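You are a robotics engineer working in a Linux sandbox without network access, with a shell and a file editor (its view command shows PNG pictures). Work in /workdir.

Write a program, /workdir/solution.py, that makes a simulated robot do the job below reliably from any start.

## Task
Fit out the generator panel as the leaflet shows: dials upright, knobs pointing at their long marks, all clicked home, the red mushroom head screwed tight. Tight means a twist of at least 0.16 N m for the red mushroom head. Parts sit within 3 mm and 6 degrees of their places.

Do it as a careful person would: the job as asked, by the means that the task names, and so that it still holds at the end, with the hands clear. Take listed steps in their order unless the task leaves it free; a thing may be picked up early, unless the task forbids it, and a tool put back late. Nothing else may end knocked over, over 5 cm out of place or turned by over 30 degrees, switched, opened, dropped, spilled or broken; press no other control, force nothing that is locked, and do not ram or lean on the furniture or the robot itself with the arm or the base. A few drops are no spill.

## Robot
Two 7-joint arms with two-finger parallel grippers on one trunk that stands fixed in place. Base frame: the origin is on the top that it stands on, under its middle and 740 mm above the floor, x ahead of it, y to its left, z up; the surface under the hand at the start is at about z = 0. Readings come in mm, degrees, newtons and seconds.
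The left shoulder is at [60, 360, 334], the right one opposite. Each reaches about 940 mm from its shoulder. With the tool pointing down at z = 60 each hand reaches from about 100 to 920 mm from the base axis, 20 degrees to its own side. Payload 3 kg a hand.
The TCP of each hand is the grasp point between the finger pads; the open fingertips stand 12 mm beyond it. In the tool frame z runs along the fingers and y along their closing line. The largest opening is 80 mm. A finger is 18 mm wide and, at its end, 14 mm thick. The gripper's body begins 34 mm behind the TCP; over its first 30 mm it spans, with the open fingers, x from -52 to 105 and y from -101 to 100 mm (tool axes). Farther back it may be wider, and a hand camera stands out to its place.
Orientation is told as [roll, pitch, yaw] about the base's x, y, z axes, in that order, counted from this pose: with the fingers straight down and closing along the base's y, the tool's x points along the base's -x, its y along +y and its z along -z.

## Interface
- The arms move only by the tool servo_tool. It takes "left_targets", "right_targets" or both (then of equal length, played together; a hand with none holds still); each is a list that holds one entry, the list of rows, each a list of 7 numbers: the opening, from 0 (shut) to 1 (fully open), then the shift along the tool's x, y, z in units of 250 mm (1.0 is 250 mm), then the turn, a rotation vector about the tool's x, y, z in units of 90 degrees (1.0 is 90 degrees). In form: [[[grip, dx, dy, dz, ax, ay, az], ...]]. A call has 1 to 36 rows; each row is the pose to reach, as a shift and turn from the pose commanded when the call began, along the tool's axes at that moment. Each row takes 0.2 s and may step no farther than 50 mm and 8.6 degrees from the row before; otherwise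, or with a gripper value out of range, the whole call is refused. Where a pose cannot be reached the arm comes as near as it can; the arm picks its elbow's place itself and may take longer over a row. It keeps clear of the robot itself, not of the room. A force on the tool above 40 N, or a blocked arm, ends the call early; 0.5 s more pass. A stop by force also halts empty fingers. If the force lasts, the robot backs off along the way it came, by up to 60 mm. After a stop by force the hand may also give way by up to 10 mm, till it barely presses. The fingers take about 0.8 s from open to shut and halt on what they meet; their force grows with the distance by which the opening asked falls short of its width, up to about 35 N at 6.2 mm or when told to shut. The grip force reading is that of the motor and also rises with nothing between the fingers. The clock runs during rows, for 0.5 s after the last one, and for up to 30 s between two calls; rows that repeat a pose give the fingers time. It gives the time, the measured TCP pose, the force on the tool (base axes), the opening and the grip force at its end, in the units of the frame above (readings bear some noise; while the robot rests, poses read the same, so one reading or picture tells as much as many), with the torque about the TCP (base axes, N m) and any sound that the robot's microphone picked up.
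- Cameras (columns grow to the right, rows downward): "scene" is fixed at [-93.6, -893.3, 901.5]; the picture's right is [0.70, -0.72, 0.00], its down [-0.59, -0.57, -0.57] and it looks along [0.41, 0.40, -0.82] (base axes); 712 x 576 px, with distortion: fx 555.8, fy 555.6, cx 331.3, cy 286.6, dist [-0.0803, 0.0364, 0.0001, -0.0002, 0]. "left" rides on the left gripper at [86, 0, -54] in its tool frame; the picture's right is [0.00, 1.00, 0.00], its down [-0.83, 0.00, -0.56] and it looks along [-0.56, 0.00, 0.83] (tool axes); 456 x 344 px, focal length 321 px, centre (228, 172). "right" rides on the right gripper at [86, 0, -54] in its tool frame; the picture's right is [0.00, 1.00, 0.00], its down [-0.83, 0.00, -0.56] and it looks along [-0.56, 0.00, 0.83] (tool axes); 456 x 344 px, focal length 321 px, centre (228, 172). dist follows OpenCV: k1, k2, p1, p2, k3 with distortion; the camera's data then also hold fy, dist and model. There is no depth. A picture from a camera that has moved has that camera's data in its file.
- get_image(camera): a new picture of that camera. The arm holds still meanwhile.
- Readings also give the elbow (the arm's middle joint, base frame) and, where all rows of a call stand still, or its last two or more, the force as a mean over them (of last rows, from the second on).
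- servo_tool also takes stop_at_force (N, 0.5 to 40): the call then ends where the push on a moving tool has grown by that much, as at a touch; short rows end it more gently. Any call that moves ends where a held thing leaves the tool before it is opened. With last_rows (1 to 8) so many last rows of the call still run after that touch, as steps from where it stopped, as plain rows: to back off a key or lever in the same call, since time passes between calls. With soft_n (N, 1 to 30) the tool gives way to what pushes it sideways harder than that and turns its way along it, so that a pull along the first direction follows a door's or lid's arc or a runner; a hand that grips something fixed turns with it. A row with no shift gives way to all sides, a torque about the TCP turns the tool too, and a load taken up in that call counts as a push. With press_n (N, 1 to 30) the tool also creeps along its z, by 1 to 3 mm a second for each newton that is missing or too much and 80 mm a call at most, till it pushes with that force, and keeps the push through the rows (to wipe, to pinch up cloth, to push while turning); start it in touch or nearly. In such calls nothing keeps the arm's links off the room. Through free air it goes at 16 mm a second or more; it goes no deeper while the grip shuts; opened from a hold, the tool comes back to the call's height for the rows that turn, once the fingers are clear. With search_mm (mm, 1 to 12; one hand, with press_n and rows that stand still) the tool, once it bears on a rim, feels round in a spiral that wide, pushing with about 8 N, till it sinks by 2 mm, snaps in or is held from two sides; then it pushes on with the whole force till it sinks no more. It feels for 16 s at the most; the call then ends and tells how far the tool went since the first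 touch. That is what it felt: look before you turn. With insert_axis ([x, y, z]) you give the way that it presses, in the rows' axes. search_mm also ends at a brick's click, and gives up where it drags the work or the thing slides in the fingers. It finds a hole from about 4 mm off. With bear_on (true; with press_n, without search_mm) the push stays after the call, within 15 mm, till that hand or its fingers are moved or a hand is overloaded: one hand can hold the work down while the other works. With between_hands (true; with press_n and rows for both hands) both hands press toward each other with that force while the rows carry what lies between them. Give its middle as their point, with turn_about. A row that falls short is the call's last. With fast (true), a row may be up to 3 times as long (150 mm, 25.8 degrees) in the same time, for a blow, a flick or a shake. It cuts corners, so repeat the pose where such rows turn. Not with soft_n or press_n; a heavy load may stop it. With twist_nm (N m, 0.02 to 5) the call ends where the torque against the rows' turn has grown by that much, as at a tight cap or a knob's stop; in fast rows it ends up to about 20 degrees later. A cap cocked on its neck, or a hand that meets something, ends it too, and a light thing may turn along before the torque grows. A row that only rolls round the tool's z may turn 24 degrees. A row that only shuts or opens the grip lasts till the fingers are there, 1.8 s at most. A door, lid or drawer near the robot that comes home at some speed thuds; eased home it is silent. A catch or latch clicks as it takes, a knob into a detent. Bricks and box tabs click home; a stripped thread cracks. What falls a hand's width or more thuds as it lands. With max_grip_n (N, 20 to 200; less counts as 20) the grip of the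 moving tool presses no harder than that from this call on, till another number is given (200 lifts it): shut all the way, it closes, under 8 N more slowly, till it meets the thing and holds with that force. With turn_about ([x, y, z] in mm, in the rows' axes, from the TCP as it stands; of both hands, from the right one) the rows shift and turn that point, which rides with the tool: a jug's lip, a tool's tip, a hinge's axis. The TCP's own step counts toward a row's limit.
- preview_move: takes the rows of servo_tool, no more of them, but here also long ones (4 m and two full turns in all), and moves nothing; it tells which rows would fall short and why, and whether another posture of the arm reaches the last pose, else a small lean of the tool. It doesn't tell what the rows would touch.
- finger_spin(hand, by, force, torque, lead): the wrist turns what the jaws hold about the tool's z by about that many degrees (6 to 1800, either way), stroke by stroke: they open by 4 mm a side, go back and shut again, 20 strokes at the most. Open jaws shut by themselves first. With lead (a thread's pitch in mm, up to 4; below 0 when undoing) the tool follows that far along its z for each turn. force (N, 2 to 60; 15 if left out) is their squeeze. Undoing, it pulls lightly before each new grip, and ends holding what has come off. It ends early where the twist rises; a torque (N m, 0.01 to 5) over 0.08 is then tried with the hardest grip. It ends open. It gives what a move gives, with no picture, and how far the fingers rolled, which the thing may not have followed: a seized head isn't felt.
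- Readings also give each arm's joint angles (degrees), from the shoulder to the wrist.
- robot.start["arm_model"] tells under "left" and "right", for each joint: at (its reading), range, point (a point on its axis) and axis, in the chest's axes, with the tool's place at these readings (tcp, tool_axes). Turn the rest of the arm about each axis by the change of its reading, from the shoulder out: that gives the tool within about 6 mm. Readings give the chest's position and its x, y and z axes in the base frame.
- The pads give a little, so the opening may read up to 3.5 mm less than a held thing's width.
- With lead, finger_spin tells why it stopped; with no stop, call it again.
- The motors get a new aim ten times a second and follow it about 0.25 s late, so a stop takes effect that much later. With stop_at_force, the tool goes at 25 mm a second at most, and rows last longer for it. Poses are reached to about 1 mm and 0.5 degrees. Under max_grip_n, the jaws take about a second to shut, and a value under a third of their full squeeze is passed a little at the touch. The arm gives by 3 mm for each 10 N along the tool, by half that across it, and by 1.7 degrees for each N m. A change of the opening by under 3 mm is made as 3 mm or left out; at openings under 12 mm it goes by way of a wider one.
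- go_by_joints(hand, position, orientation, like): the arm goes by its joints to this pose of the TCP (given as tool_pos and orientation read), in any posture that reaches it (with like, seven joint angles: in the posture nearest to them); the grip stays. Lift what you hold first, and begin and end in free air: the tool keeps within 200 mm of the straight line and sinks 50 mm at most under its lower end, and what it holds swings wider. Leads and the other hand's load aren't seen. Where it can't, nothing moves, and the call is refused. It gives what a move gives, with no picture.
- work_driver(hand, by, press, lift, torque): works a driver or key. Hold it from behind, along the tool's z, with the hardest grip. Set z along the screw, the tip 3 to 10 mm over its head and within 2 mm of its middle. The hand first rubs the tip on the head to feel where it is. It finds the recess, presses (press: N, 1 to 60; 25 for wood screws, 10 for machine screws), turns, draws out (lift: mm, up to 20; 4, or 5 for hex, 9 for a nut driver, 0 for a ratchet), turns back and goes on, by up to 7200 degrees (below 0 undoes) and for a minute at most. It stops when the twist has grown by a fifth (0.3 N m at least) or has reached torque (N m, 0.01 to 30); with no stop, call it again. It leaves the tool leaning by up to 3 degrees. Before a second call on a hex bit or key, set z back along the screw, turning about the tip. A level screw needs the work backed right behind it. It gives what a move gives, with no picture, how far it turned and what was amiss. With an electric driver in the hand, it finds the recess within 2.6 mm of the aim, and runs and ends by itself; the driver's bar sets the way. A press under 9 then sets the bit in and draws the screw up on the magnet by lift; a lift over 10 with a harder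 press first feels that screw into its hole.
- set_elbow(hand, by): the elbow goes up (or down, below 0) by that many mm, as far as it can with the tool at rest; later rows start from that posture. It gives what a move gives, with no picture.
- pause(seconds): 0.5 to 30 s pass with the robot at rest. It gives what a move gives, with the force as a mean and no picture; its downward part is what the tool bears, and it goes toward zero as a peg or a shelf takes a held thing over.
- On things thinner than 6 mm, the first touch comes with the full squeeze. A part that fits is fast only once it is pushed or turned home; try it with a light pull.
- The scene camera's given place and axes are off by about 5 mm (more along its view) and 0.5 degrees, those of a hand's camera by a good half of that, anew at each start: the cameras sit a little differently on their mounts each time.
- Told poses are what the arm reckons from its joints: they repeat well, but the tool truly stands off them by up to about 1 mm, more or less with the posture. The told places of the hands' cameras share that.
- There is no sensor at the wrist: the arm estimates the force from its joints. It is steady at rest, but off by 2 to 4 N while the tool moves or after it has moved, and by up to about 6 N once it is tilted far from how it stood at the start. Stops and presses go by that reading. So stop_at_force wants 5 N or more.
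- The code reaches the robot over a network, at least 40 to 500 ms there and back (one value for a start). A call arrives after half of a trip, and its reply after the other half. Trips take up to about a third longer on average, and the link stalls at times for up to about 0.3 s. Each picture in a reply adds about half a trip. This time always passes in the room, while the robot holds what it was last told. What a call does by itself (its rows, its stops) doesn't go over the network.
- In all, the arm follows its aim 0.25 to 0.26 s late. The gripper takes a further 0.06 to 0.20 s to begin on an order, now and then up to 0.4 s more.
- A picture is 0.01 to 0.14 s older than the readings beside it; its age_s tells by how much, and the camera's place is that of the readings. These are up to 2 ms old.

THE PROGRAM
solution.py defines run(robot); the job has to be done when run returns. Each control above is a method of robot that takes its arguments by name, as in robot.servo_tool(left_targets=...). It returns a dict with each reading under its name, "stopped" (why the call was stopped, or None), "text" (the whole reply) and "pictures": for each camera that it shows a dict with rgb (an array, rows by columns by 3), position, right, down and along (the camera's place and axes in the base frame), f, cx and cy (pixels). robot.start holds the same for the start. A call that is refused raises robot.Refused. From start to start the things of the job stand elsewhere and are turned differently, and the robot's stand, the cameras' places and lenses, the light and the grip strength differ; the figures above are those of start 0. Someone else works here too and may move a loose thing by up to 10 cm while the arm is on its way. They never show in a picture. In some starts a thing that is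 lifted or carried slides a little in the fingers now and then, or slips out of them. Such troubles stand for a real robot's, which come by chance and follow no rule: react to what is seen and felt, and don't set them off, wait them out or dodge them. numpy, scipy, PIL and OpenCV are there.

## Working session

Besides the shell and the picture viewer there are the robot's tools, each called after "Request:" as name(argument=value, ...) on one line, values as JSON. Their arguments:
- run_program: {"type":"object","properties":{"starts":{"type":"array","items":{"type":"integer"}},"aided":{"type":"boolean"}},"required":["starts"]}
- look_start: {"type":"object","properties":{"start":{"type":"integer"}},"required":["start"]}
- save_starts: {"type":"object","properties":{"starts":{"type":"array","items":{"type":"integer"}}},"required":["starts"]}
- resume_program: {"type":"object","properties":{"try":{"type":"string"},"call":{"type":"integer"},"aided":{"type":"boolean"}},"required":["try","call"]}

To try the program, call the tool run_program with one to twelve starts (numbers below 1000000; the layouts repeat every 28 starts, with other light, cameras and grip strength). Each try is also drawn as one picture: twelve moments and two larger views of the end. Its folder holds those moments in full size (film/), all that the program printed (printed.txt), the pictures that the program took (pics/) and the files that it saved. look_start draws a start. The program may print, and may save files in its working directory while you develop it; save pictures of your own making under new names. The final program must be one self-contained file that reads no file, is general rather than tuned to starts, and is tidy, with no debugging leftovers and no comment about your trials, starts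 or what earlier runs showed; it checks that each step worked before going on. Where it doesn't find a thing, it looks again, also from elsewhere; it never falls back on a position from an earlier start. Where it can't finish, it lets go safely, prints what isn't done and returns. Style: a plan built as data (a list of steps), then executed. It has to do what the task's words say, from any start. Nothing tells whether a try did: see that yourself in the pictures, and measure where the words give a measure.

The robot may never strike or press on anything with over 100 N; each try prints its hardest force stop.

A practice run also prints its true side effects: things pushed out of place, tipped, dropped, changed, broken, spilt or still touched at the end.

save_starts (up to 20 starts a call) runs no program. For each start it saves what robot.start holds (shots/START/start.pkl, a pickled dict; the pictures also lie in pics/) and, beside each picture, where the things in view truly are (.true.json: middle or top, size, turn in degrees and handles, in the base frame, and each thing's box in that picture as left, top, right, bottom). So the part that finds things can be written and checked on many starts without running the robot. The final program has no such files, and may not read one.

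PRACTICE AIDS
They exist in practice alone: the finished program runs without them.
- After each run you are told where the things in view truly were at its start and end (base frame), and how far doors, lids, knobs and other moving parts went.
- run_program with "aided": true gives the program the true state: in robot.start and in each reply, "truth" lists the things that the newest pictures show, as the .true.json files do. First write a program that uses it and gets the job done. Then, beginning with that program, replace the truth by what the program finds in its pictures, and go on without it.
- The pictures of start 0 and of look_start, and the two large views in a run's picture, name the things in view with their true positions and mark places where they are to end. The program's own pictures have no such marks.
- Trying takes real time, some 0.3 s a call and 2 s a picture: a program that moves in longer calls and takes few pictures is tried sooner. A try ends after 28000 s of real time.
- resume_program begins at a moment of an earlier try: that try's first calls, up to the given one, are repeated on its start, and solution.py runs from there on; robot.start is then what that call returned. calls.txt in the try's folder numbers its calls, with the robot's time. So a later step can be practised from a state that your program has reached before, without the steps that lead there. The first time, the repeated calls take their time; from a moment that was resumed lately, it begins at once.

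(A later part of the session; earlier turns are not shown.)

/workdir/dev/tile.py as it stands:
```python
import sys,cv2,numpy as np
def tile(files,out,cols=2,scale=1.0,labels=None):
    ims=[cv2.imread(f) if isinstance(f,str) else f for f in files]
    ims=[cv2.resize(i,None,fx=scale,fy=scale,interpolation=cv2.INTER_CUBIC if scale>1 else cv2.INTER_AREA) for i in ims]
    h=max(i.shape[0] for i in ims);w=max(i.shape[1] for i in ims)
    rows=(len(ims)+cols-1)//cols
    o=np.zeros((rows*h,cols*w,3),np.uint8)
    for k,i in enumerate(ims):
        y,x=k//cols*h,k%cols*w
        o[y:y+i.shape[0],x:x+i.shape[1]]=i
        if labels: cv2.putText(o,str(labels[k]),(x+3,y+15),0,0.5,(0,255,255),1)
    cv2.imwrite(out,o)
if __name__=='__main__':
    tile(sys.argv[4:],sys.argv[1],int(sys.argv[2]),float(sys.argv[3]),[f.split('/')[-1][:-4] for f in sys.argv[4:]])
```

Request:
run_program(starts=[14,15,16,17,18,19,20,21,22,23,24,25], aided=true)

```text
start 14: the program ran to its end; ended at 39 s after 26 calls; force stops 0; side effects: none; picture: runs/010_start14/film.png
truly, at the start (base frame, mm): yellow stop collar middle [465.0, -136.0, 5.0], turned -96.0 degrees; black panel meter middle [251.0, -64.0, 21.0], turned -128.0 degrees; grey panel meter middle [416.0, -56.0, 21.0], turned -108.0 degrees; white panel meter middle [345.0, -33.0, 21.0], turned -92.0 degrees; white pilot lamp middle [346.0, -640.0, 19.0], turned -79.0 degrees; yellow pilot lamp middle [239.0, -562.0, 19.0], turned -92.0 degrees; green pilot lamp middle [114.0, -577.0, 19.0], turned -86.0 degrees; blue pilot lamp middle [412.0, -544.0, 19.0], turned -109.0 degrees; red pilot lamp middle [408.0, -636.0, 19.0], turned -84.0 degrees; square green pushbutton middle [464.0, -454.0,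 19.0], turned -73.0 degrees; square red pushbutton middle [504.0, -556.0, 19.0], turned -116.0 degrees; square black pushbutton middle [179.0, -550.0, 19.0], turned -100.0 degrees; black pointer knob middle [191.0, -238.0, 10.0], turned -84.0 degrees; red mushroom head middle [372.0, -131.0, 13.0], turned -86.0 degrees; leaflet middle [615.0, -275.0, 133.0], turned -93.0 degrees; teal caddy middle [333.0, 125.0, 14.0], turned -90.0 degrees
truly, at the end (base frame, mm): yellow stop collar middle [465.0, -136.0, 5.0], turned -96.0 degrees; black panel meter middle [251.0, -64.0, 21.0], turned -128.0 degrees; grey panel meter middle [416.0, -56.0, 21.0], turned -108.0 degrees; white panel meter middle [345.0, -33.0, 21.0], turned -92.0 degrees; white pilot lamp middle [346.0, -640.0, 19.0], turned -79.0 degrees; yellow pilot lamp middle [239.0, -562.0, 19.0], turned -92.0 degrees; green pilot lamp middle [114.0, -577.0, 19.0], turned -86.0 degrees; blue pilot lamp middle [412.0, -544.0, 19.0], turned -109.0 degrees; red pilot lamp middle [408.0, -636.0, 19.0], turned -84.0 degrees; square green pushbutton middle [464.0, -454.0, 19.0], turned -73.0 degrees; square red pushbutton middle [504.0, -556.0, 19.0], turned -116.0 degrees; square black pushbutton middle [179.0, -550.0, 19.0], turned -100.0 degrees; black pointer knob middle [191.0, -238.0, 10.0], turned -84.0 degrees; red mushroom head middle [372.0, -131.0, 13.0], turned -86.0 degrees; leaflet middle [615.0, -275.0, 133.0], turned -93.0 degrees; swab tube middle [433.0, 280.0, 40.0], turned -90.0 degrees

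start 15: the program ran to its end; ended at 37 s after 27 calls; force stops 0; side effects: none; picture: runs/010_start15/film.png
truly, at the start (base frame, mm): yellow stop collar middle [439.0, -263.0, 5.0], turned -109.0 degrees; black panel meter middle [178.0, -217.0, 21.0], turned -78.0 degrees; grey panel meter middle [472.0, -135.0, 21.0], turned -64.0 degrees; white panel meter middle [367.0, -162.0, 21.0], turned -80.0 degrees; white pilot lamp middle [408.0, -755.0, 19.0], turned -100.0 degrees; yellow pilot lamp middle [180.0, -610.0, 19.0], turned -90.0 degrees; green pilot lamp middle [240.0, -723.0, 19.0], turned -89.0 degrees; blue pilot lamp middle [296.0, -654.0, 19.0], turned -127.0 degrees; red pilot lamp middle [325.0, -744.0, 19.0], turned -117.0 degrees; square green pushbutton middle [371.0, -665.0, 19.0], turned -95.0 degrees; square red pushbutton middle [488.0, -700.0, 19.0], turned -104.0 degrees; square black pushbutton middle [108.0, -619.0, 19.0], turned -129.0 degrees; black pointer knob middle [301.0, -230.0, 10.0], turned -80.0 degrees; blue pointer knob middle [288.0, -179.0, 10.0], turned -101.0 degrees; red mushroom head middle [366.0, -245.0, 13.0], turned -72.0 degrees; teal caddy middle [333.0, 25.0, 14.0], turned -90.0 degrees
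truly, at the end (base frame, mm): yellow stop collar middle [439.0, -263.0, 5.0], turned -109.0 degrees; black panel meter middle [178.0, -217.0, 21.0], turned -78.0 degrees; grey panel meter middle [472.0, -135.0, 21.0], turned -64.0 degrees; white panel meter middle [367.0, -162.0, 21.0], turned -80.0 degrees; white pilot lamp middle [408.0, -755.0, 19.0], turned -100.0 degrees; green pilot lamp middle [240.0, -723.0, 19.0], turned -89.0 degrees; blue pilot lamp middle [296.0, -654.0, 19.0], turned -127.0 degrees; red pilot lamp middle [325.0, -744.0, 19.0], turned -117.0 degrees; square green pushbutton middle [371.0, -665.0, 19.0], turned -95.0 degrees; square red pushbutton middle [488.0, -700.0, 19.0], turned -104.0 degrees; black pointer knob middle [301.0, -230.0, 10.0], turned -80.0 degrees; blue pointer knob middle [288.0, -179.0, 10.0], turned -101.0 degrees; red mushroom head middle [366.0, -245.0, 13.0], turned -72.0 degrees; leaflet middle [597.0, -419.0, 133.0], turned -94.0 degrees; swab tube middle [433.0, 180.0, 40.0], turned -90.0 degrees

start 16: the program ran to its end; ended at 36 s after 26 calls; force stops 0; side effects: none; picture: runs/010_start16/film.png
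truly, at the start (base frame, mm): yellow stop collar middle [433.0, -49.0, 5.0], turned -90.0 degrees; black panel meter middle [141.0, 41.0, 21.0], turned -102.0 degrees; grey panel meter middle [414.0, 48.0, 21.0], turned -121.0 degrees; white panel meter middle [293.0, 24.0, 21.0], turned -97.0 degrees; white pilot lamp middle [417.0, -535.0, 19.0], turned -64.0 degrees; yellow pilot lamp middle [218.0, -478.0, 19.0], turned -83.0 degrees; green pilot lamp middle [245.0, -557.0, 19.0], turned -85.0 degrees; blue pilot lamp middle [435.0, -448.0, 19.0], turned -77.0 degrees; red pilot lamp middle [297.0, -503.0, 19.0], turned -100.0 degrees; square green pushbutton middle [365.0, -451.0, 19.0], turned -114.0 degrees; square red pushbutton middle [506.0, -515.0, 19.0], turned -93.0 degrees; square black pushbutton middle [209.0, -423.0, 19.0], turned -63.0 degrees; black pointer knob middle [197.0, -111.0, 10.0], turned -105.0 degrees; blue pointer knob middle [190.0, -58.0, 10.0], turned -111.0 degrees; red mushroom head middle [364.0, -26.0, 13.0], turned -109.0 degrees; leaflet middle [598.0, -174.0, 133.0], turned -87.0 degrees
truly, at the end (base frame, mm): yellow stop collar middle [433.0, -49.0, 5.0], turned -90.0 degrees; black panel meter middle [141.0, 41.0, 21.0], turned -102.0 degrees; grey panel meter middle [414.0, 48.0, 21.0], turned -121.0 degrees; white panel meter middle [293.0, 24.0, 21.0], turned -97.0 degrees; white pilot lamp middle [417.0, -535.0, 19.0], turned -64.0 degrees; yellow pilot lamp middle [218.0, -478.0, 19.0], turned -83.0 degrees; green pilot lamp middle [245.0, -557.0, 19.0], turned -85.0 degrees; blue pilot lamp middle [435.0, -448.0, 19.0], turned -77.0 degrees; red pilot lamp middle [297.0, -503.0, 19.0], turned -100.0 degrees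; square green pushbutton middle [365.0, -451.0, 19.0], turned -114.0 degrees; square red pushbutton middle [506.0, -515.0, 19.0], turned -93.0 degrees; square black pushbutton middle [209.0, -423.0, 19.0], turned -63.0 degrees; black pointer knob middle [197.0, -111.0, 10.0], turned -105.0 degrees; blue pointer knob middle [190.0, -58.0, 10.0], turned -111.0 degrees; red mushroom head middle [364.0, -26.0, 13.0], turned -109.0 degrees; leaflet middle [598.0, -174.0, 133.0], turned -87.0 degrees

start 17: the program ran to its end; ended at 36 s after 27 calls; force stops 0; side effects: none; picture: runs/010_start17/film.png
truly, at the start (base frame, mm): yellow stop collar middle [441.0, -234.0, 5.0], turned -85.0 degrees; black panel meter middle [152.0, -249.0, 21.0], turned -94.0 degrees; grey panel meter middle [510.0, -209.0, 21.0], turned -81.0 degrees; white panel meter middle [310.0, -138.0, 21.0], turned -127.0 degrees; white pilot lamp middle [420.0, -725.0, 19.0], turned -93.0 degrees; yellow pilot lamp middle [195.0, -542.0, 19.0], turned -66.0 degrees; green pilot lamp middle [245.0, -740.0, 19.0], turned -70.0 degrees; blue pilot lamp middle [354.0, -722.0, 19.0], turned -91.0 degrees; red pilot lamp middle [228.0, -660.0, 19.0], turned -61.0 degrees; square green pushbutton middle [361.0, -662.0, 19.0], turned -86.0 degrees; square red pushbutton middle [477.0, -726.0, 19.0], turned -89.0 degrees; square black pushbutton middle [171.0, -616.0, 19.0], turned -117.0 degrees; black pointer knob middle [304.0, -220.0, 10.0], turned -90.0 degrees; blue pointer knob middle [243.0, -230.0, 10.0], turned -108.0 degrees; red mushroom head middle [374.0, -223.0, 13.0], turned -75.0 degrees; teal caddy middle [333.0, 25.0, 14.0], turned -90.0 degrees
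truly, at the end (base frame, mm): yellow stop collar middle [441.0, -234.0, 5.0], turned -85.0 degrees; black panel meter middle [152.0, -249.0, 21.0], turned -94.0 degrees; grey panel meter middle [510.0, -209.0, 21.0], turned -81.0 degrees; white panel meter middle [310.0, -138.0, 21.0], turned -127.0 degrees; white pilot lamp middle [420.0, -725.0, 19.0], turned -93.0 degrees; green pilot lamp middle [245.0, -740.0, 19.0], turned -70.0 degrees; blue pilot lamp middle [354.0, -722.0, 19.0], turned -91.0 degrees; square green pushbutton middle [361.0, -662.0, 19.0], turned -86.0 degrees; square red pushbutton middle [477.0, -726.0, 19.0], turned -89.0 degrees; black pointer knob middle [304.0, -220.0, 10.0], turned -90.0 degrees; blue pointer knob middle [243.0, -230.0, 10.0], turned -108.0 degrees; red mushroom head middle [374.0, -223.0, 13.0], turned -75.0 degrees; leaflet middle [590.0, -483.0, 133.0], turned -90.0 degrees; swab tube middle [433.0, 180.0, 40.0], turned -90.0 degrees

start 18: the program ran to its end; ended at 30 s after 26 calls; force stops 0; side effects: none; picture: runs/010_start18/film.png
truly, at the start (base frame, mm): yellow stop collar middle [433.0, -147.0, 5.0], turned -92.0 degrees; grey panel meter middle [467.0, -39.0, 21.0], turned -65.0 degrees; white panel meter middle [373.0, -67.0, 21.0], turned -76.0 degrees; white pilot lamp middle [437.0, -618.0, 19.0], turned -78.0 degrees; yellow pilot lamp middle [280.0, -557.0, 19.0], turned -88.0 degrees; green pilot lamp middle [194.0, -636.0, 19.0], turned -117.0 degrees; blue pilot lamp middle [367.0, -627.0, 19.0], turned -97.0 degrees; red pilot lamp middle [248.0, -612.0, 19.0], turned -82.0 degrees; square green pushbutton middle [366.0, -554.0, 19.0], turned -93.0 degrees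; square red pushbutton middle [493.0, -614.0, 19.0], turned -70.0 degrees; square black pushbutton middle [198.0, -553.0, 19.0], turned -101.0 degrees; black pointer knob middle [186.0, -262.0, 10.0], turned -126.0 degrees; red mushroom head middle [368.0, -137.0, 13.0], turned -84.0 degrees; leaflet middle [602.0, -319.0, 133.0], turned -95.0 degrees; teal caddy middle [333.0, 125.0, 14.0], turned -90.0 degrees; swab tube middle [433.0, 280.0, 40.0], turned -90.0 degrees
truly, at the end (base frame, mm): yellow stop collar middle [433.0, -147.0, 5.0], turned -92.0 degrees; grey panel meter middle [467.0, -39.0, 21.0], turned -65.0 degrees; white panel meter middle [373.0, -67.0, 21.0], turned -76.0 degrees; white pilot lamp middle [437.0, -618.0, 19.0], turned -78.0 degrees; yellow pilot lamp middle [280.0, -557.0, 19.0], turned -88.0 degrees; green pilot lamp middle [194.0, -636.0, 19.0], turned -117.0 degrees; blue pilot lamp middle [367.0, -627.0, 19.0], turned -97.0 degrees; red pilot lamp middle [248.0, -612.0, 19.0], turned -82.0 degrees; square green pushbutton middle [366.0, -554.0, 19.0], turned -93.0 degrees; square red pushbutton middle [493.0, -614.0, 19.0], turned -70.0 degrees; square black pushbutton middle [198.0, -553.0, 19.0], turned -101.0 degrees; black pointer knob middle [186.0, -262.0, 10.0], turned -126.0 degrees; red mushroom head middle [368.0, -137.0, 13.0], turned -84.0 degrees; leaflet middle [602.0, -319.0, 133.0], turned -95.0 degrees

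start 19: the program ran to its end; ended at 44 s after 27 calls; force stops 0; side effects: none; picture: runs/010_start19/film.png
truly, at the start (base frame, mm): yellow stop collar middle [447.0, -236.0, 5.0], turned -68.0 degrees; grey panel meter middle [400.0, -149.0, 21.0], turned -58.0 degrees; white panel meter middle [307.0, -158.0, 21.0], turned -112.0 degrees; white pilot lamp middle [360.0, -753.0, 19.0], turned -74.0 degrees; yellow pilot lamp middle [169.0, -542.0, 19.0], turned -52.0 degrees; green pilot lamp middle [238.0, -732.0, 19.0], turned -90.0 degrees; blue pilot lamp middle [406.0, -689.0, 19.0], turned -103.0 degrees; red pilot lamp middle [230.0, -651.0, 19.0], turned -57.0 degrees; square green pushbutton middle [347.0, -656.0, 19.0], turned -61.0 degrees; square red pushbutton middle [432.0, -736.0, 19.0], turned -96.0 degrees; square black pushbutton middle [169.0, -679.0, 19.0], turned -57.0 degrees; black pointer knob middle [290.0, -225.0, 10.0], turned -104.0 degrees; blue pointer knob middle [241.0, -207.0, 10.0], turned -93.0 degrees; red mushroom head middle [371.0, -232.0, 13.0], turned -87.0 degrees; teal caddy middle [333.0, 25.0, 14.0], turned -90.0 degrees; swab tube middle [433.0, 180.0, 40.0], turned -90.0 degrees
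truly, at the end (base frame, mm): yellow stop collar middle [447.0, -236.0, 5.0], turned -68.0 degrees; black panel meter middle [180.0, -209.0, 21.0], turned -86.0 degrees; grey panel meter middle [400.0, -149.0, 21.0], turned -58.0 degrees; white panel meter middle [307.0, -158.0, 21.0], turned -112.0 degrees; white pilot lamp middle [360.0, -753.0, 19.0], turned -74.0 degrees; yellow pilot lamp middle [169.0, -542.0, 19.0], turned -52.0 degrees; green pilot lamp middle [238.0, -732.0, 19.0], turned -90.0 degrees; blue pilot lamp middle [406.0, -689.0, 19.0], turned -103.0 degrees; red pilot lamp middle [230.0, -651.0, 19.0], turned -57.0 degrees; square green pushbutton middle [347.0, -656.0, 19.0], turned -61.0 degrees; square red pushbutton middle [432.0, -736.0, 19.0], turned -96.0 degrees; square black pushbutton middle [169.0, -679.0, 19.0], turned -57.0 degrees; black pointer knob middle [290.0, -225.0, 10.0], turned -104.0 degrees; blue pointer knob middle [241.0, -207.0, 10.0], turned -93.0 degrees; red mushroom head middle [371.0, -232.0, 13.0], turned -87.0 degrees; leaflet middle [580.0, -526.0, 133.0], turned -85.0 degrees

start 20: the program ran to its end; ended at 33 s after 26 calls; force stops 0; side effects: none; picture: runs/010_start20/film.png
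truly, at the start (base frame, mm): yellow stop collar middle [481.0, -112.0, 5.0], turned -110.0 degrees; grey panel meter middle [406.0, -60.0, 21.0], turned -90.0 degrees; white panel meter middle [330.0, -48.0, 21.0], turned -100.0 degrees; white pilot lamp middle [471.0, -539.0, 19.0], turned -113.0 degrees; yellow pilot lamp middle [257.0, -526.0, 19.0], turned -94.0 degrees; green pilot lamp middle [154.0, -545.0, 19.0], turned -97.0 degrees; blue pilot lamp middle [420.0, -547.0, 19.0], turned -87.0 degrees; red pilot lamp middle [208.0, -596.0, 19.0], turned -61.0 degrees; square green pushbutton middle [368.0, -571.0, 19.0], turned -70.0 degrees; square red pushbutton middle [431.0, -643.0, 19.0], turned -78.0 degrees; square black pushbutton middle [137.0, -495.0, 19.0], turned -110.0 degrees; black pointer knob middle [314.0, -143.0, 10.0], turned -82.0 degrees; red mushroom head middle [378.0, -130.0, 13.0], turned -93.0 degrees; leaflet middle [604.0, -406.0, 133.0], turned -89.0 degrees; teal caddy middle [333.0, 125.0, 14.0], turned -90.0 degrees
truly, at the end (base frame, mm): yellow stop collar middle [481.0, -112.0, 5.0], turned -110.0 degrees; grey panel meter middle [406.0, -60.0, 21.0], turned -90.0 degrees; white panel meter middle [330.0, -48.0, 21.0], turned -100.0 degrees; white pilot lamp middle [471.0, -539.0, 19.0], turned -113.0 degrees; yellow pilot lamp middle [257.0, -526.0, 19.0], turned -94.0 degrees; green pilot lamp middle [154.0, -545.0, 19.0], turned -97.0 degrees; blue pilot lamp middle [420.0, -547.0, 19.0], turned -87.0 degrees; red pilot lamp middle [208.0, -596.0, 19.0], turned -61.0 degrees; square green pushbutton middle [368.0, -571.0, 19.0], turned -70.0 degrees; square red pushbutton middle [431.0, -643.0, 19.0], turned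 -78.0 degrees; square black pushbutton middle [137.0, -495.0, 19.0], turned -110.0 degrees; red mushroom head middle [378.0, -130.0, 13.0], turned -93.0 degrees; leaflet middle [604.0, -406.0, 133.0], turned -89.0 degrees

start 21: the program ran to its end; ended at 33 s after 26 calls; force stops 0; side effects: none; picture: runs/010_start21/film.png
truly, at the start (base frame, mm): yellow stop collar middle [448.0, -256.0, 5.0], turned -93.0 degrees; black panel meter middle [137.0, -192.0, 21.0], turned -82.0 degrees; grey panel meter middle [452.0, -166.0, 21.0], turned -59.0 degrees; white panel meter middle [279.0, -168.0, 21.0], turned -73.0 degrees; white pilot lamp middle [384.0, -719.0, 19.0], turned -90.0 degrees; yellow pilot lamp middle [204.0, -667.0, 19.0], turned -107.0 degrees; green pilot lamp middle [215.0, -742.0, 19.0], turned -89.0 degrees; blue pilot lamp middle [422.0, -623.0, 19.0], turned -82.0 degrees; red pilot lamp middle [305.0, -658.0, 19.0], turned -112.0 degrees; square green pushbutton middle [372.0, -659.0, 19.0], turned -81.0 degrees; square red pushbutton middle [429.0, -716.0, 19.0], turned -90.0 degrees; black pointer knob middle [191.0, -297.0, 10.0], turned -70.0 degrees; blue pointer knob middle [284.0, -264.0, 10.0], turned -96.0 degrees; red mushroom head middle [352.0, -199.0, 13.0], turned -99.0 degrees; leaflet middle [614.0, -490.0, 133.0], turned -94.0 degrees; teal caddy middle [333.0, 25.0, 14.0], turned -90.0 degrees
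truly, at the end (base frame, mm): yellow stop collar middle [448.0, -256.0, 5.0], turned -93.0 degrees; black panel meter middle [137.0, -192.0, 21.0], turned -82.0 degrees; grey panel meter middle [452.0, -166.0, 21.0], turned -59.0 degrees; white panel meter middle [279.0, -168.0, 21.0], turned -73.0 degrees; white pilot lamp middle [384.0, -719.0, 19.0], turned -90.0 degrees; blue pilot lamp middle [422.0, -623.0, 19.0], turned -82.0 degrees; red pilot lamp middle [305.0, -658.0, 19.0], turned -112.0 degrees; square green pushbutton middle [372.0, -659.0, 19.0], turned -81.0 degrees; square red pushbutton middle [429.0, -716.0, 19.0], turned -90.0 degrees; black pointer knob middle [191.0, -297.0, 10.0], turned -70.0 degrees; blue pointer knob middle [284.0, -264.0, 10.0], turned -96.0 degrees; red mushroom head middle [352.0, -199.0, 13.0], turned -99.0 degrees; leaflet middle [614.0, -490.0, 133.0], turned -94.0 degrees

start 22: the program ran to its end; ended at 37 s after 26 calls; force stops 0; side effects: none; picture: runs/010_start22/film.png
truly, at the start (base frame, mm): yellow stop collar middle [487.0, -239.0, 5.0], turned -84.0 degrees; black panel meter middle [132.0, -200.0, 21.0], turned -118.0 degrees; grey panel meter middle [413.0, -168.0, 21.0], turned -102.0 degrees; white panel meter middle [342.0, -153.0, 21.0], turned -95.0 degrees; white pilot lamp middle [358.0, -755.0, 19.0], turned -77.0 degrees; yellow pilot lamp middle [313.0, -660.0, 19.0], turned -81.0 degrees; green pilot lamp middle [172.0, -724.0, 19.0], turned -57.0 degrees; blue pilot lamp middle [432.0, -660.0, 19.0], turned -82.0 degrees; red pilot lamp middle [247.0, -695.0, 19.0], turned -90.0 degrees; square green pushbutton middle [373.0, -660.0, 19.0], turned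 -92.0 degrees; square red pushbutton middle [411.0, -721.0, 19.0], turned -60.0 degrees; square black pushbutton middle [200.0, -639.0, 19.0], turned -109.0 degrees; black pointer knob middle [287.0, -223.0, 10.0], turned -103.0 degrees; blue pointer knob middle [183.0, -294.0, 10.0], turned -114.0 degrees; red mushroom head middle [364.0, -238.0, 13.0], turned -90.0 degrees; leaflet middle [594.0, -506.0, 133.0], turned -97.0 degrees
truly, at the end (base frame, mm): yellow stop collar middle [487.0, -239.0, 5.0], turned -84.0 degrees; black panel meter middle [132.0, -200.0, 21.0], turned -118.0 degrees; grey panel meter middle [413.0, -168.0, 21.0], turned -102.0 degrees; white panel meter middle [342.0, -153.0, 21.0], turned -95.0 degrees; white pilot lamp middle [358.0, -755.0, 19.0], turned -77.0 degrees; yellow pilot lamp middle [313.0, -660.0, 19.0], turned -81.0 degrees; green pilot lamp middle [172.0, -724.0, 19.0], turned -57.0 degrees; blue pilot lamp middle [432.0, -660.0, 19.0], turned -82.0 degrees; red pilot lamp middle [247.0, -695.0, 19.0], turned -90.0 degrees; square green pushbutton middle [373.0, -660.0, 19.0], turned -92.0 degrees; square red pushbutton middle [411.0, -721.0, 19.0], turned -60.0 degrees; square black pushbutton middle [200.0, -639.0, 19.0], turned -109.0 degrees; black pointer knob middle [287.0, -223.0, 10.0], turned -103.0 degrees; blue pointer knob middle [183.0, -294.0, 10.0], turned -114.0 degrees; red mushroom head middle [364.0, -238.0, 13.0], turned -90.0 degrees; leaflet middle [594.0, -506.0, 133.0], turned -97.0 degrees

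start 23: the program ran to its end; ended at 29 s after 26 calls; force stops 0; side effects: none; picture: runs/010_start23/film.png
truly, at the start (base frame, mm): yellow stop collar middle [421.0, -256.0, 5.0], turned -91.0 degrees; black panel meter middle [168.0, -183.0, 21.0], turned -74.0 degrees; grey panel meter middle [508.0, -157.0, 21.0], turned -122.0 degrees; white panel meter middle [430.0, -149.0, 21.0], turned -75.0 degrees; white pilot lamp middle [480.0, -701.0, 19.0], turned -69.0 degrees; yellow pilot lamp middle [292.0, -650.0, 19.0], turned -118.0 degrees; green pilot lamp middle [227.0, -744.0, 19.0], turned -93.0 degrees; blue pilot lamp middle [385.0, -724.0, 19.0], turned -87.0 degrees; red pilot lamp middle [180.0, -611.0, 19.0], turned -82.0 degrees; square green pushbutton middle [481.0, -619.0, 19.0], turned -64.0 degrees; square red pushbutton middle [546.0, -687.0, 19.0], turned -95.0 degrees; square black pushbutton middle [191.0, -660.0, 19.0], turned -85.0 degrees; black pointer knob middle [311.0, -200.0, 10.0], turned -85.0 degrees; blue pointer knob middle [238.0, -234.0, 10.0], turned -62.0 degrees; red mushroom head middle [470.0, -362.0, 13.0], turned -84.0 degrees; leaflet middle [616.0, -427.0, 133.0], turned -91.0 degrees
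truly, at the end (base frame, mm): yellow stop collar middle [421.0, -256.0, 5.0], turned -91.0 degrees; black panel meter middle [168.0, -183.0, 21.0], turned -74.0 degrees; grey panel meter middle [508.0, -157.0, 21.0], turned -122.0 degrees; white panel meter middle [430.0, -149.0, 21.0], turned -75.0 degrees; white pilot lamp middle [480.0, -701.0, 19.0], turned -69.0 degrees; yellow pilot lamp middle [292.0, -650.0, 19.0], turned -118.0 degrees; green pilot lamp middle [227.0, -744.0, 19.0], turned -93.0 degrees; blue pilot lamp middle [385.0, -724.0, 19.0], turned -87.0 degrees; red pilot lamp middle [180.0, -611.0, 19.0], turned -82.0 degrees; square green pushbutton middle [481.0, -619.0, 19.0], turned -64.0 degrees; square red pushbutton middle [546.0, -687.0, 19.0], turned -95.0 degrees; square black pushbutton middle [191.0, -660.0, 19.0], turned -85.0 degrees; black pointer knob middle [311.0, -200.0, 10.0], turned -85.0 degrees; blue pointer knob middle [238.0, -234.0, 10.0], turned -62.0 degrees; red mushroom head middle [470.0, -362.0, 13.0], turned -84.0 degrees; leaflet middle [616.0, -427.0, 133.0], turned -91.0 degrees

start 24: the program ran to its end; ended at 39 s after 27 calls; force stops 0; side effects: none; picture: runs/010_start24/film.png
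truly, at the start (base frame, mm): yellow stop collar middle [443.0, -227.0, 5.0], turned -88.0 degrees; black panel meter middle [250.0, -167.0, 21.0], turned -99.0 degrees; grey panel meter middle [516.0, -191.0, 21.0], turned -74.0 degrees; white panel meter middle [400.0, -146.0, 21.0], turned -114.0 degrees; white pilot lamp middle [349.0, -734.0, 19.0], turned -91.0 degrees; yellow pilot lamp middle [191.0, -593.0, 19.0], turned -108.0 degrees; green pilot lamp middle [271.0, -642.0, 19.0], turned -105.0 degrees; blue pilot lamp middle [456.0, -638.0, 19.0], turned -99.0 degrees; red pilot lamp middle [302.0, -713.0, 19.0], turned -97.0 degrees; square green pushbutton middle [368.0, -648.0, 19.0], turned -106.0 degrees; square red pushbutton middle [431.0, -726.0, 19.0], turned -121.0 degrees; square black pushbutton middle [179.0, -681.0, 19.0], turned -96.0 degrees; black pointer knob middle [296.0, -245.0, 10.0], turned -88.0 degrees; blue pointer knob middle [181.0, -216.0, 10.0], turned -69.0 degrees; red mushroom head middle [377.0, -246.0, 13.0], turned -98.0 degrees; teal caddy middle [333.0, 25.0, 14.0], turned -90.0 degrees
truly, at the end (base frame, mm): yellow stop collar middle [443.0, -227.0, 5.0], turned -88.0 degrees; black panel meter middle [250.0, -167.0, 21.0], turned -99.0 degrees; grey panel meter middle [516.0, -191.0, 21.0], turned -74.0 degrees; white panel meter middle [400.0, -146.0, 21.0], turned -114.0 degrees; white pilot lamp middle [349.0, -734.0, 19.0], turned -91.0 degrees; yellow pilot lamp middle [191.0, -593.0, 19.0], turned -108.0 degrees; green pilot lamp middle [271.0, -642.0, 19.0], turned -105.0 degrees; blue pilot lamp middle [456.0, -638.0, 19.0], turned -99.0 degrees; red pilot lamp middle [302.0, -713.0, 19.0],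 turned -97.0 degrees; square green pushbutton middle [368.0, -648.0, 19.0], turned -106.0 degrees; square red pushbutton middle [431.0, -726.0, 19.0], turned -121.0 degrees; black pointer knob middle [296.0, -245.0, 10.0], turned -88.0 degrees; blue pointer knob middle [181.0, -216.0, 10.0], turned -69.0 degrees; red mushroom head middle [377.0, -246.0, 13.0], turned -98.0 degrees; leaflet middle [597.0, -491.0, 133.0], turned -87.0 degrees

start 25: the program ran to its end; ended at 42 s after 26 calls; force stops 0; side effects: none; picture: runs/010_start25/film.png
truly, at the start (base frame, mm): yellow stop collar middle [451.0, -124.0, 5.0], turned -102.0 degrees; grey panel meter middle [421.0, -31.0, 21.0], turned -90.0 degrees; white panel meter middle [296.0, -45.0, 21.0], turned -94.0 degrees; white pilot lamp middle [449.0, -644.0, 19.0], turned -120.0 degrees; yellow pilot lamp middle [345.0, -614.0, 19.0], turned -100.0 degrees; green pilot lamp middle [242.0, -613.0, 19.0], turned -124.0 degrees; blue pilot lamp middle [449.0, -565.0, 19.0], turned -54.0 degrees; red pilot lamp middle [237.0, -548.0, 19.0], turned -75.0 degrees; square green pushbutton middle [371.0, -563.0, 19.0], turned -74.0 degrees; square red pushbutton middle [517.0, -627.0, 19.0], turned -81.0 degrees; square black pushbutton middle [134.0, -549.0, 19.0], turned -115.0 degrees; black pointer knob middle [295.0, -114.0, 10.0], turned -75.0 degrees; red mushroom head middle [366.0, -134.0, 13.0], turned -76.0 degrees; leaflet middle [610.0, -327.0, 133.0], turned -95.0 degrees; teal caddy middle [333.0, 125.0, 14.0], turned -90.0 degrees
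truly, at the end (base frame, mm): yellow stop collar middle [451.0, -124.0, 5.0], turned -102.0 degrees; grey panel meter middle [421.0, -31.0, 21.0], turned -90.0 degrees; white panel meter middle [296.0, -45.0, 21.0], turned -94.0 degrees; white pilot lamp middle [449.0, -644.0, 19.0], turned -120.0 degrees; yellow pilot lamp middle [345.0, -614.0, 19.0], turned -100.0 degrees; green pilot lamp middle [242.0, -613.0, 19.0], turned -124.0 degrees; blue pilot lamp middle [449.0, -565.0, 19.0], turned -54.0 degrees; red pilot lamp middle [237.0, -548.0, 19.0], turned -75.0 degrees; square green pushbutton middle [371.0, -563.0, 19.0], turned -74.0 degrees; square red pushbutton middle [517.0, -627.0, 19.0], turned -81.0 degrees; square black pushbutton middle [134.0, -549.0, 19.0], turned -115.0 degrees; black pointer knob middle [295.0, -114.0, 10.0], turned -75.0 degrees; red mushroom head middle [366.0, -134.0, 13.0], turned -76.0 degrees; leaflet middle [610.0, -327.0, 133.0], turned -95.0 degrees; swab tube middle [433.0, 280.0, 40.0], turned -90.0 degrees
```

Request:
run_program(starts=[26,27], aided=true)

```text
start 26: the program ran to its end; ended at 38 s after 26 calls; force stops 0; side effects: none; picture: runs/011_start26/film.png
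truly, at the start (base frame, mm): yellow stop collar middle [481.0, -140.0, 5.0], turned -89.0 degrees; black panel meter middle [128.0, -67.0, 21.0], turned -92.0 degrees; grey panel meter middle [492.0, -40.0, 21.0], turned -66.0 degrees; white panel meter middle [343.0, -66.0, 21.0], turned -72.0 degrees; white pilot lamp middle [354.0, -647.0, 19.0], turned -83.0 degrees; yellow pilot lamp middle [168.0, -446.0, 19.0], turned -125.0 degrees; green pilot lamp middle [145.0, -622.0, 19.0], turned -117.0 degrees; blue pilot lamp middle [434.0, -544.0, 19.0], turned -118.0 degrees; red pilot lamp middle [233.0, -628.0, 19.0], turned -117.0 degrees; square green pushbutton middle [356.0, -565.0, 19.0], turned -94.0 degrees; square red pushbutton middle [423.0, -639.0, 19.0], turned -102.0 degrees; square black pushbutton middle [225.0, -557.0, 19.0], turned -109.0 degrees; black pointer knob middle [193.0, -256.0, 10.0], turned -89.0 degrees; blue pointer knob middle [252.0, -83.0, 10.0], turned -107.0 degrees; red mushroom head middle [364.0, -136.0, 13.0], turned -84.0 degrees; leaflet middle [601.0, -413.0, 133.0], turned -83.0 degrees
truly, at the end (base frame, mm): yellow stop collar middle [481.0, -140.0, 5.0], turned -89.0 degrees; black panel meter middle [128.0, -67.0, 21.0], turned -92.0 degrees; grey panel meter middle [492.0, -40.0, 21.0], turned -66.0 degrees; white panel meter middle [343.0, -66.0, 21.0], turned -72.0 degrees; white pilot lamp middle [354.0, -647.0, 19.0], turned -83.0 degrees; yellow pilot lamp middle [168.0, -446.0, 19.0], turned -125.0 degrees; green pilot lamp middle [145.0, -622.0, 19.0], turned -117.0 degrees; blue pilot lamp middle [434.0, -544.0, 19.0], turned -118.0 degrees; red pilot lamp middle [233.0, -628.0, 19.0], turned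 -117.0 degrees; square green pushbutton middle [356.0, -565.0, 19.0], turned -94.0 degrees; square red pushbutton middle [423.0, -639.0, 19.0], turned -102.0 degrees; square black pushbutton middle [225.0, -557.0, 19.0], turned -109.0 degrees; black pointer knob middle [193.0, -256.0, 10.0], turned -89.0 degrees; blue pointer knob middle [252.0, -83.0, 10.0], turned -107.0 degrees; red mushroom head middle [364.0, -136.0, 13.0], turned -84.0 degrees; leaflet middle [601.0, -413.0, 133.0], turned -83.0 degrees

start 27: the program ran to its end; ended at 34 s after 26 calls; force stops 0; side effects: none; picture: runs/011_start27/film.png
truly, at the start (base frame, mm): yellow stop collar middle [445.0, -255.0, 5.0], turned -88.0 degrees; black panel meter middle [233.0, -163.0, 21.0], turned -122.0 degrees; grey panel meter middle [442.0, -150.0, 21.0], turned -87.0 degrees; white panel meter middle [332.0, -162.0, 21.0], turned -77.0 degrees; white pilot lamp middle [357.0, -742.0, 19.0], turned -79.0 degrees; yellow pilot lamp middle [269.0, -647.0, 19.0], turned -74.0 degrees; green pilot lamp middle [179.0, -675.0, 19.0], turned -123.0 degrees; blue pilot lamp middle [418.0, -676.0, 19.0], turned -57.0 degrees; red pilot lamp middle [263.0, -714.0, 19.0], turned -107.0 degrees; square green pushbutton middle [354.0, -662.0, 19.0], turned -116.0 degrees; square red pushbutton middle [419.0, -749.0, 19.0], turned -74.0 degrees; square black pushbutton middle [190.0, -591.0, 19.0], turned -90.0 degrees; black pointer knob middle [182.0, -275.0, 10.0], turned -98.0 degrees; blue pointer knob middle [278.0, -252.0, 10.0], turned -73.0 degrees; red mushroom head middle [357.0, -228.0, 13.0], turned -86.0 degrees; leaflet middle [567.0, -521.0, 133.0], turned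 -91.0 degrees
truly, at the end (base frame, mm): yellow stop collar middle [445.0, -255.0, 5.0], turned -88.0 degrees; black panel meter middle [233.0, -163.0, 21.0], turned -122.0 degrees; grey panel meter middle [442.0, -150.0, 21.0], turned -87.0 degrees; white panel meter middle [332.0, -162.0, 21.0], turned -77.0 degrees; white pilot lamp middle [357.0, -742.0, 19.0], turned -79.0 degrees; yellow pilot lamp middle [269.0, -647.0, 19.0], turned -74.0 degrees; green pilot lamp middle [179.0, -675.0, 19.0], turned -123.0 degrees; blue pilot lamp middle [418.0, -676.0, 19.0], turned -57.0 degrees; red pilot lamp middle [263.0, -714.0, 19.0], turned -107.0 degrees; square green pushbutton middle [354.0, -662.0, 19.0], turned -116.0 degrees; square red pushbutton middle [419.0, -749.0, 19.0], turned -74.0 degrees; square black pushbutton middle [190.0, -591.0, 19.0], turned -90.0 degrees; black pointer knob middle [182.0, -275.0, 10.0], turned -98.0 degrees; blue pointer knob middle [278.0, -252.0, 10.0], turned -73.0 degrees; red mushroom head middle [357.0, -228.0, 13.0], turned -86.0 degrees; leaflet middle [567.0, -521.0, 133.0], turned -91.0 degrees
```

```bash
cd /workdir/dev
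cat > data.py <<'E'
import glob,pickle,re
DIRS={int(re.search(r'start(\d+)',d).group(1)):d for n in('008','009','010','011') for d in glob.glob(f'/workdir/runs/{n}_start*')}
def load(s):
    pics={};T={}
    for n in [f's{k}' for k in range(6)]+[f'c{k}' for k in range(4)]+['leaf']:
        try: p,t=pickle.load(open(f'{DIRS[s]}/{n}.pkl','rb'))
        except FileNotFoundError: continue
        pics[n]=p
        for x in t: T[x['name']]=x
    return pics,T
E
python3 - <<'E'
from data import *
import numpy as np,cv2
from tile import tile
L=[]
for s in range(28):
    pics,T=load(s)
    parts={n:t for n,t in T.items() if any(k in n for k in('meter','lamp','button','knob','collar','mushroom'))}
    hard=[f"{n.split()[0] if 'square' not in n else n.split()[1]} {n.split()[-1]}({t['centre'][0]:.0f},{t['centre'][1]:.0f}) r{np.hypot(t['centre'][0]-60,t['centre'][1]+360):.0f}" for n,t in parts.items() if np.hypot(t['centre'][0]-60,t['centre'][1]+360)<170]
    print(s,len(parts),hard)
    if 'leaf' in pics: L.append(pics['leaf']['rgb'][70:240,100:340][::-1,::-1,::-1])
print(len(L));tile(L,'../view/a.png',7,1.0)
E
cat ../runs/0{08,09,10,11}*/printed.txt | cut -c1-150 | head
```

```text
0 15 ['blue knob(183,-294) r140']
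1 15 ['yellow lamp(176,-455) r150', 'blue knob(116,-229) r142']
2 15 ['blue knob(159,-266) r137']
3 15 []
4 15 ['black pushbutton(178,-452) r150']
5 15 ['black knob(168,-232) r167']
6 15 ['black pushbutton(143,-488) r153', 'black knob(167,-239) r162']
7 15 ['blue knob(170,-253) r153']
8 15 ['black knob(184,-264) r157']
9 15 []
10 15 []
11 15 ['black meter(117,-239) r134']
12 15 ['black meter(166,-263) r144', 'blue knob(177,-341) r119']
13 15 []
14 15 []
15 15 []
16 15 ['black pushbutton(209,-423) r162']
17 15 ['black meter(152,-249) r144']
18 15 ['black knob(186,-262) r160']
19 15 []
20 15 ['black pushbutton(137,-495) r155']
21 15 ['black knob(191,-297) r145']
22 15 ['blue knob(183,-294) r140']
23 15 []
24 15 []
25 15 ['blue knob(115,-215) r155']
26 15 ['yellow lamp(168,-446) r138', 'black knob(193,-256) r169']
27 15 ['black knob(182,-275) r149']
28
```

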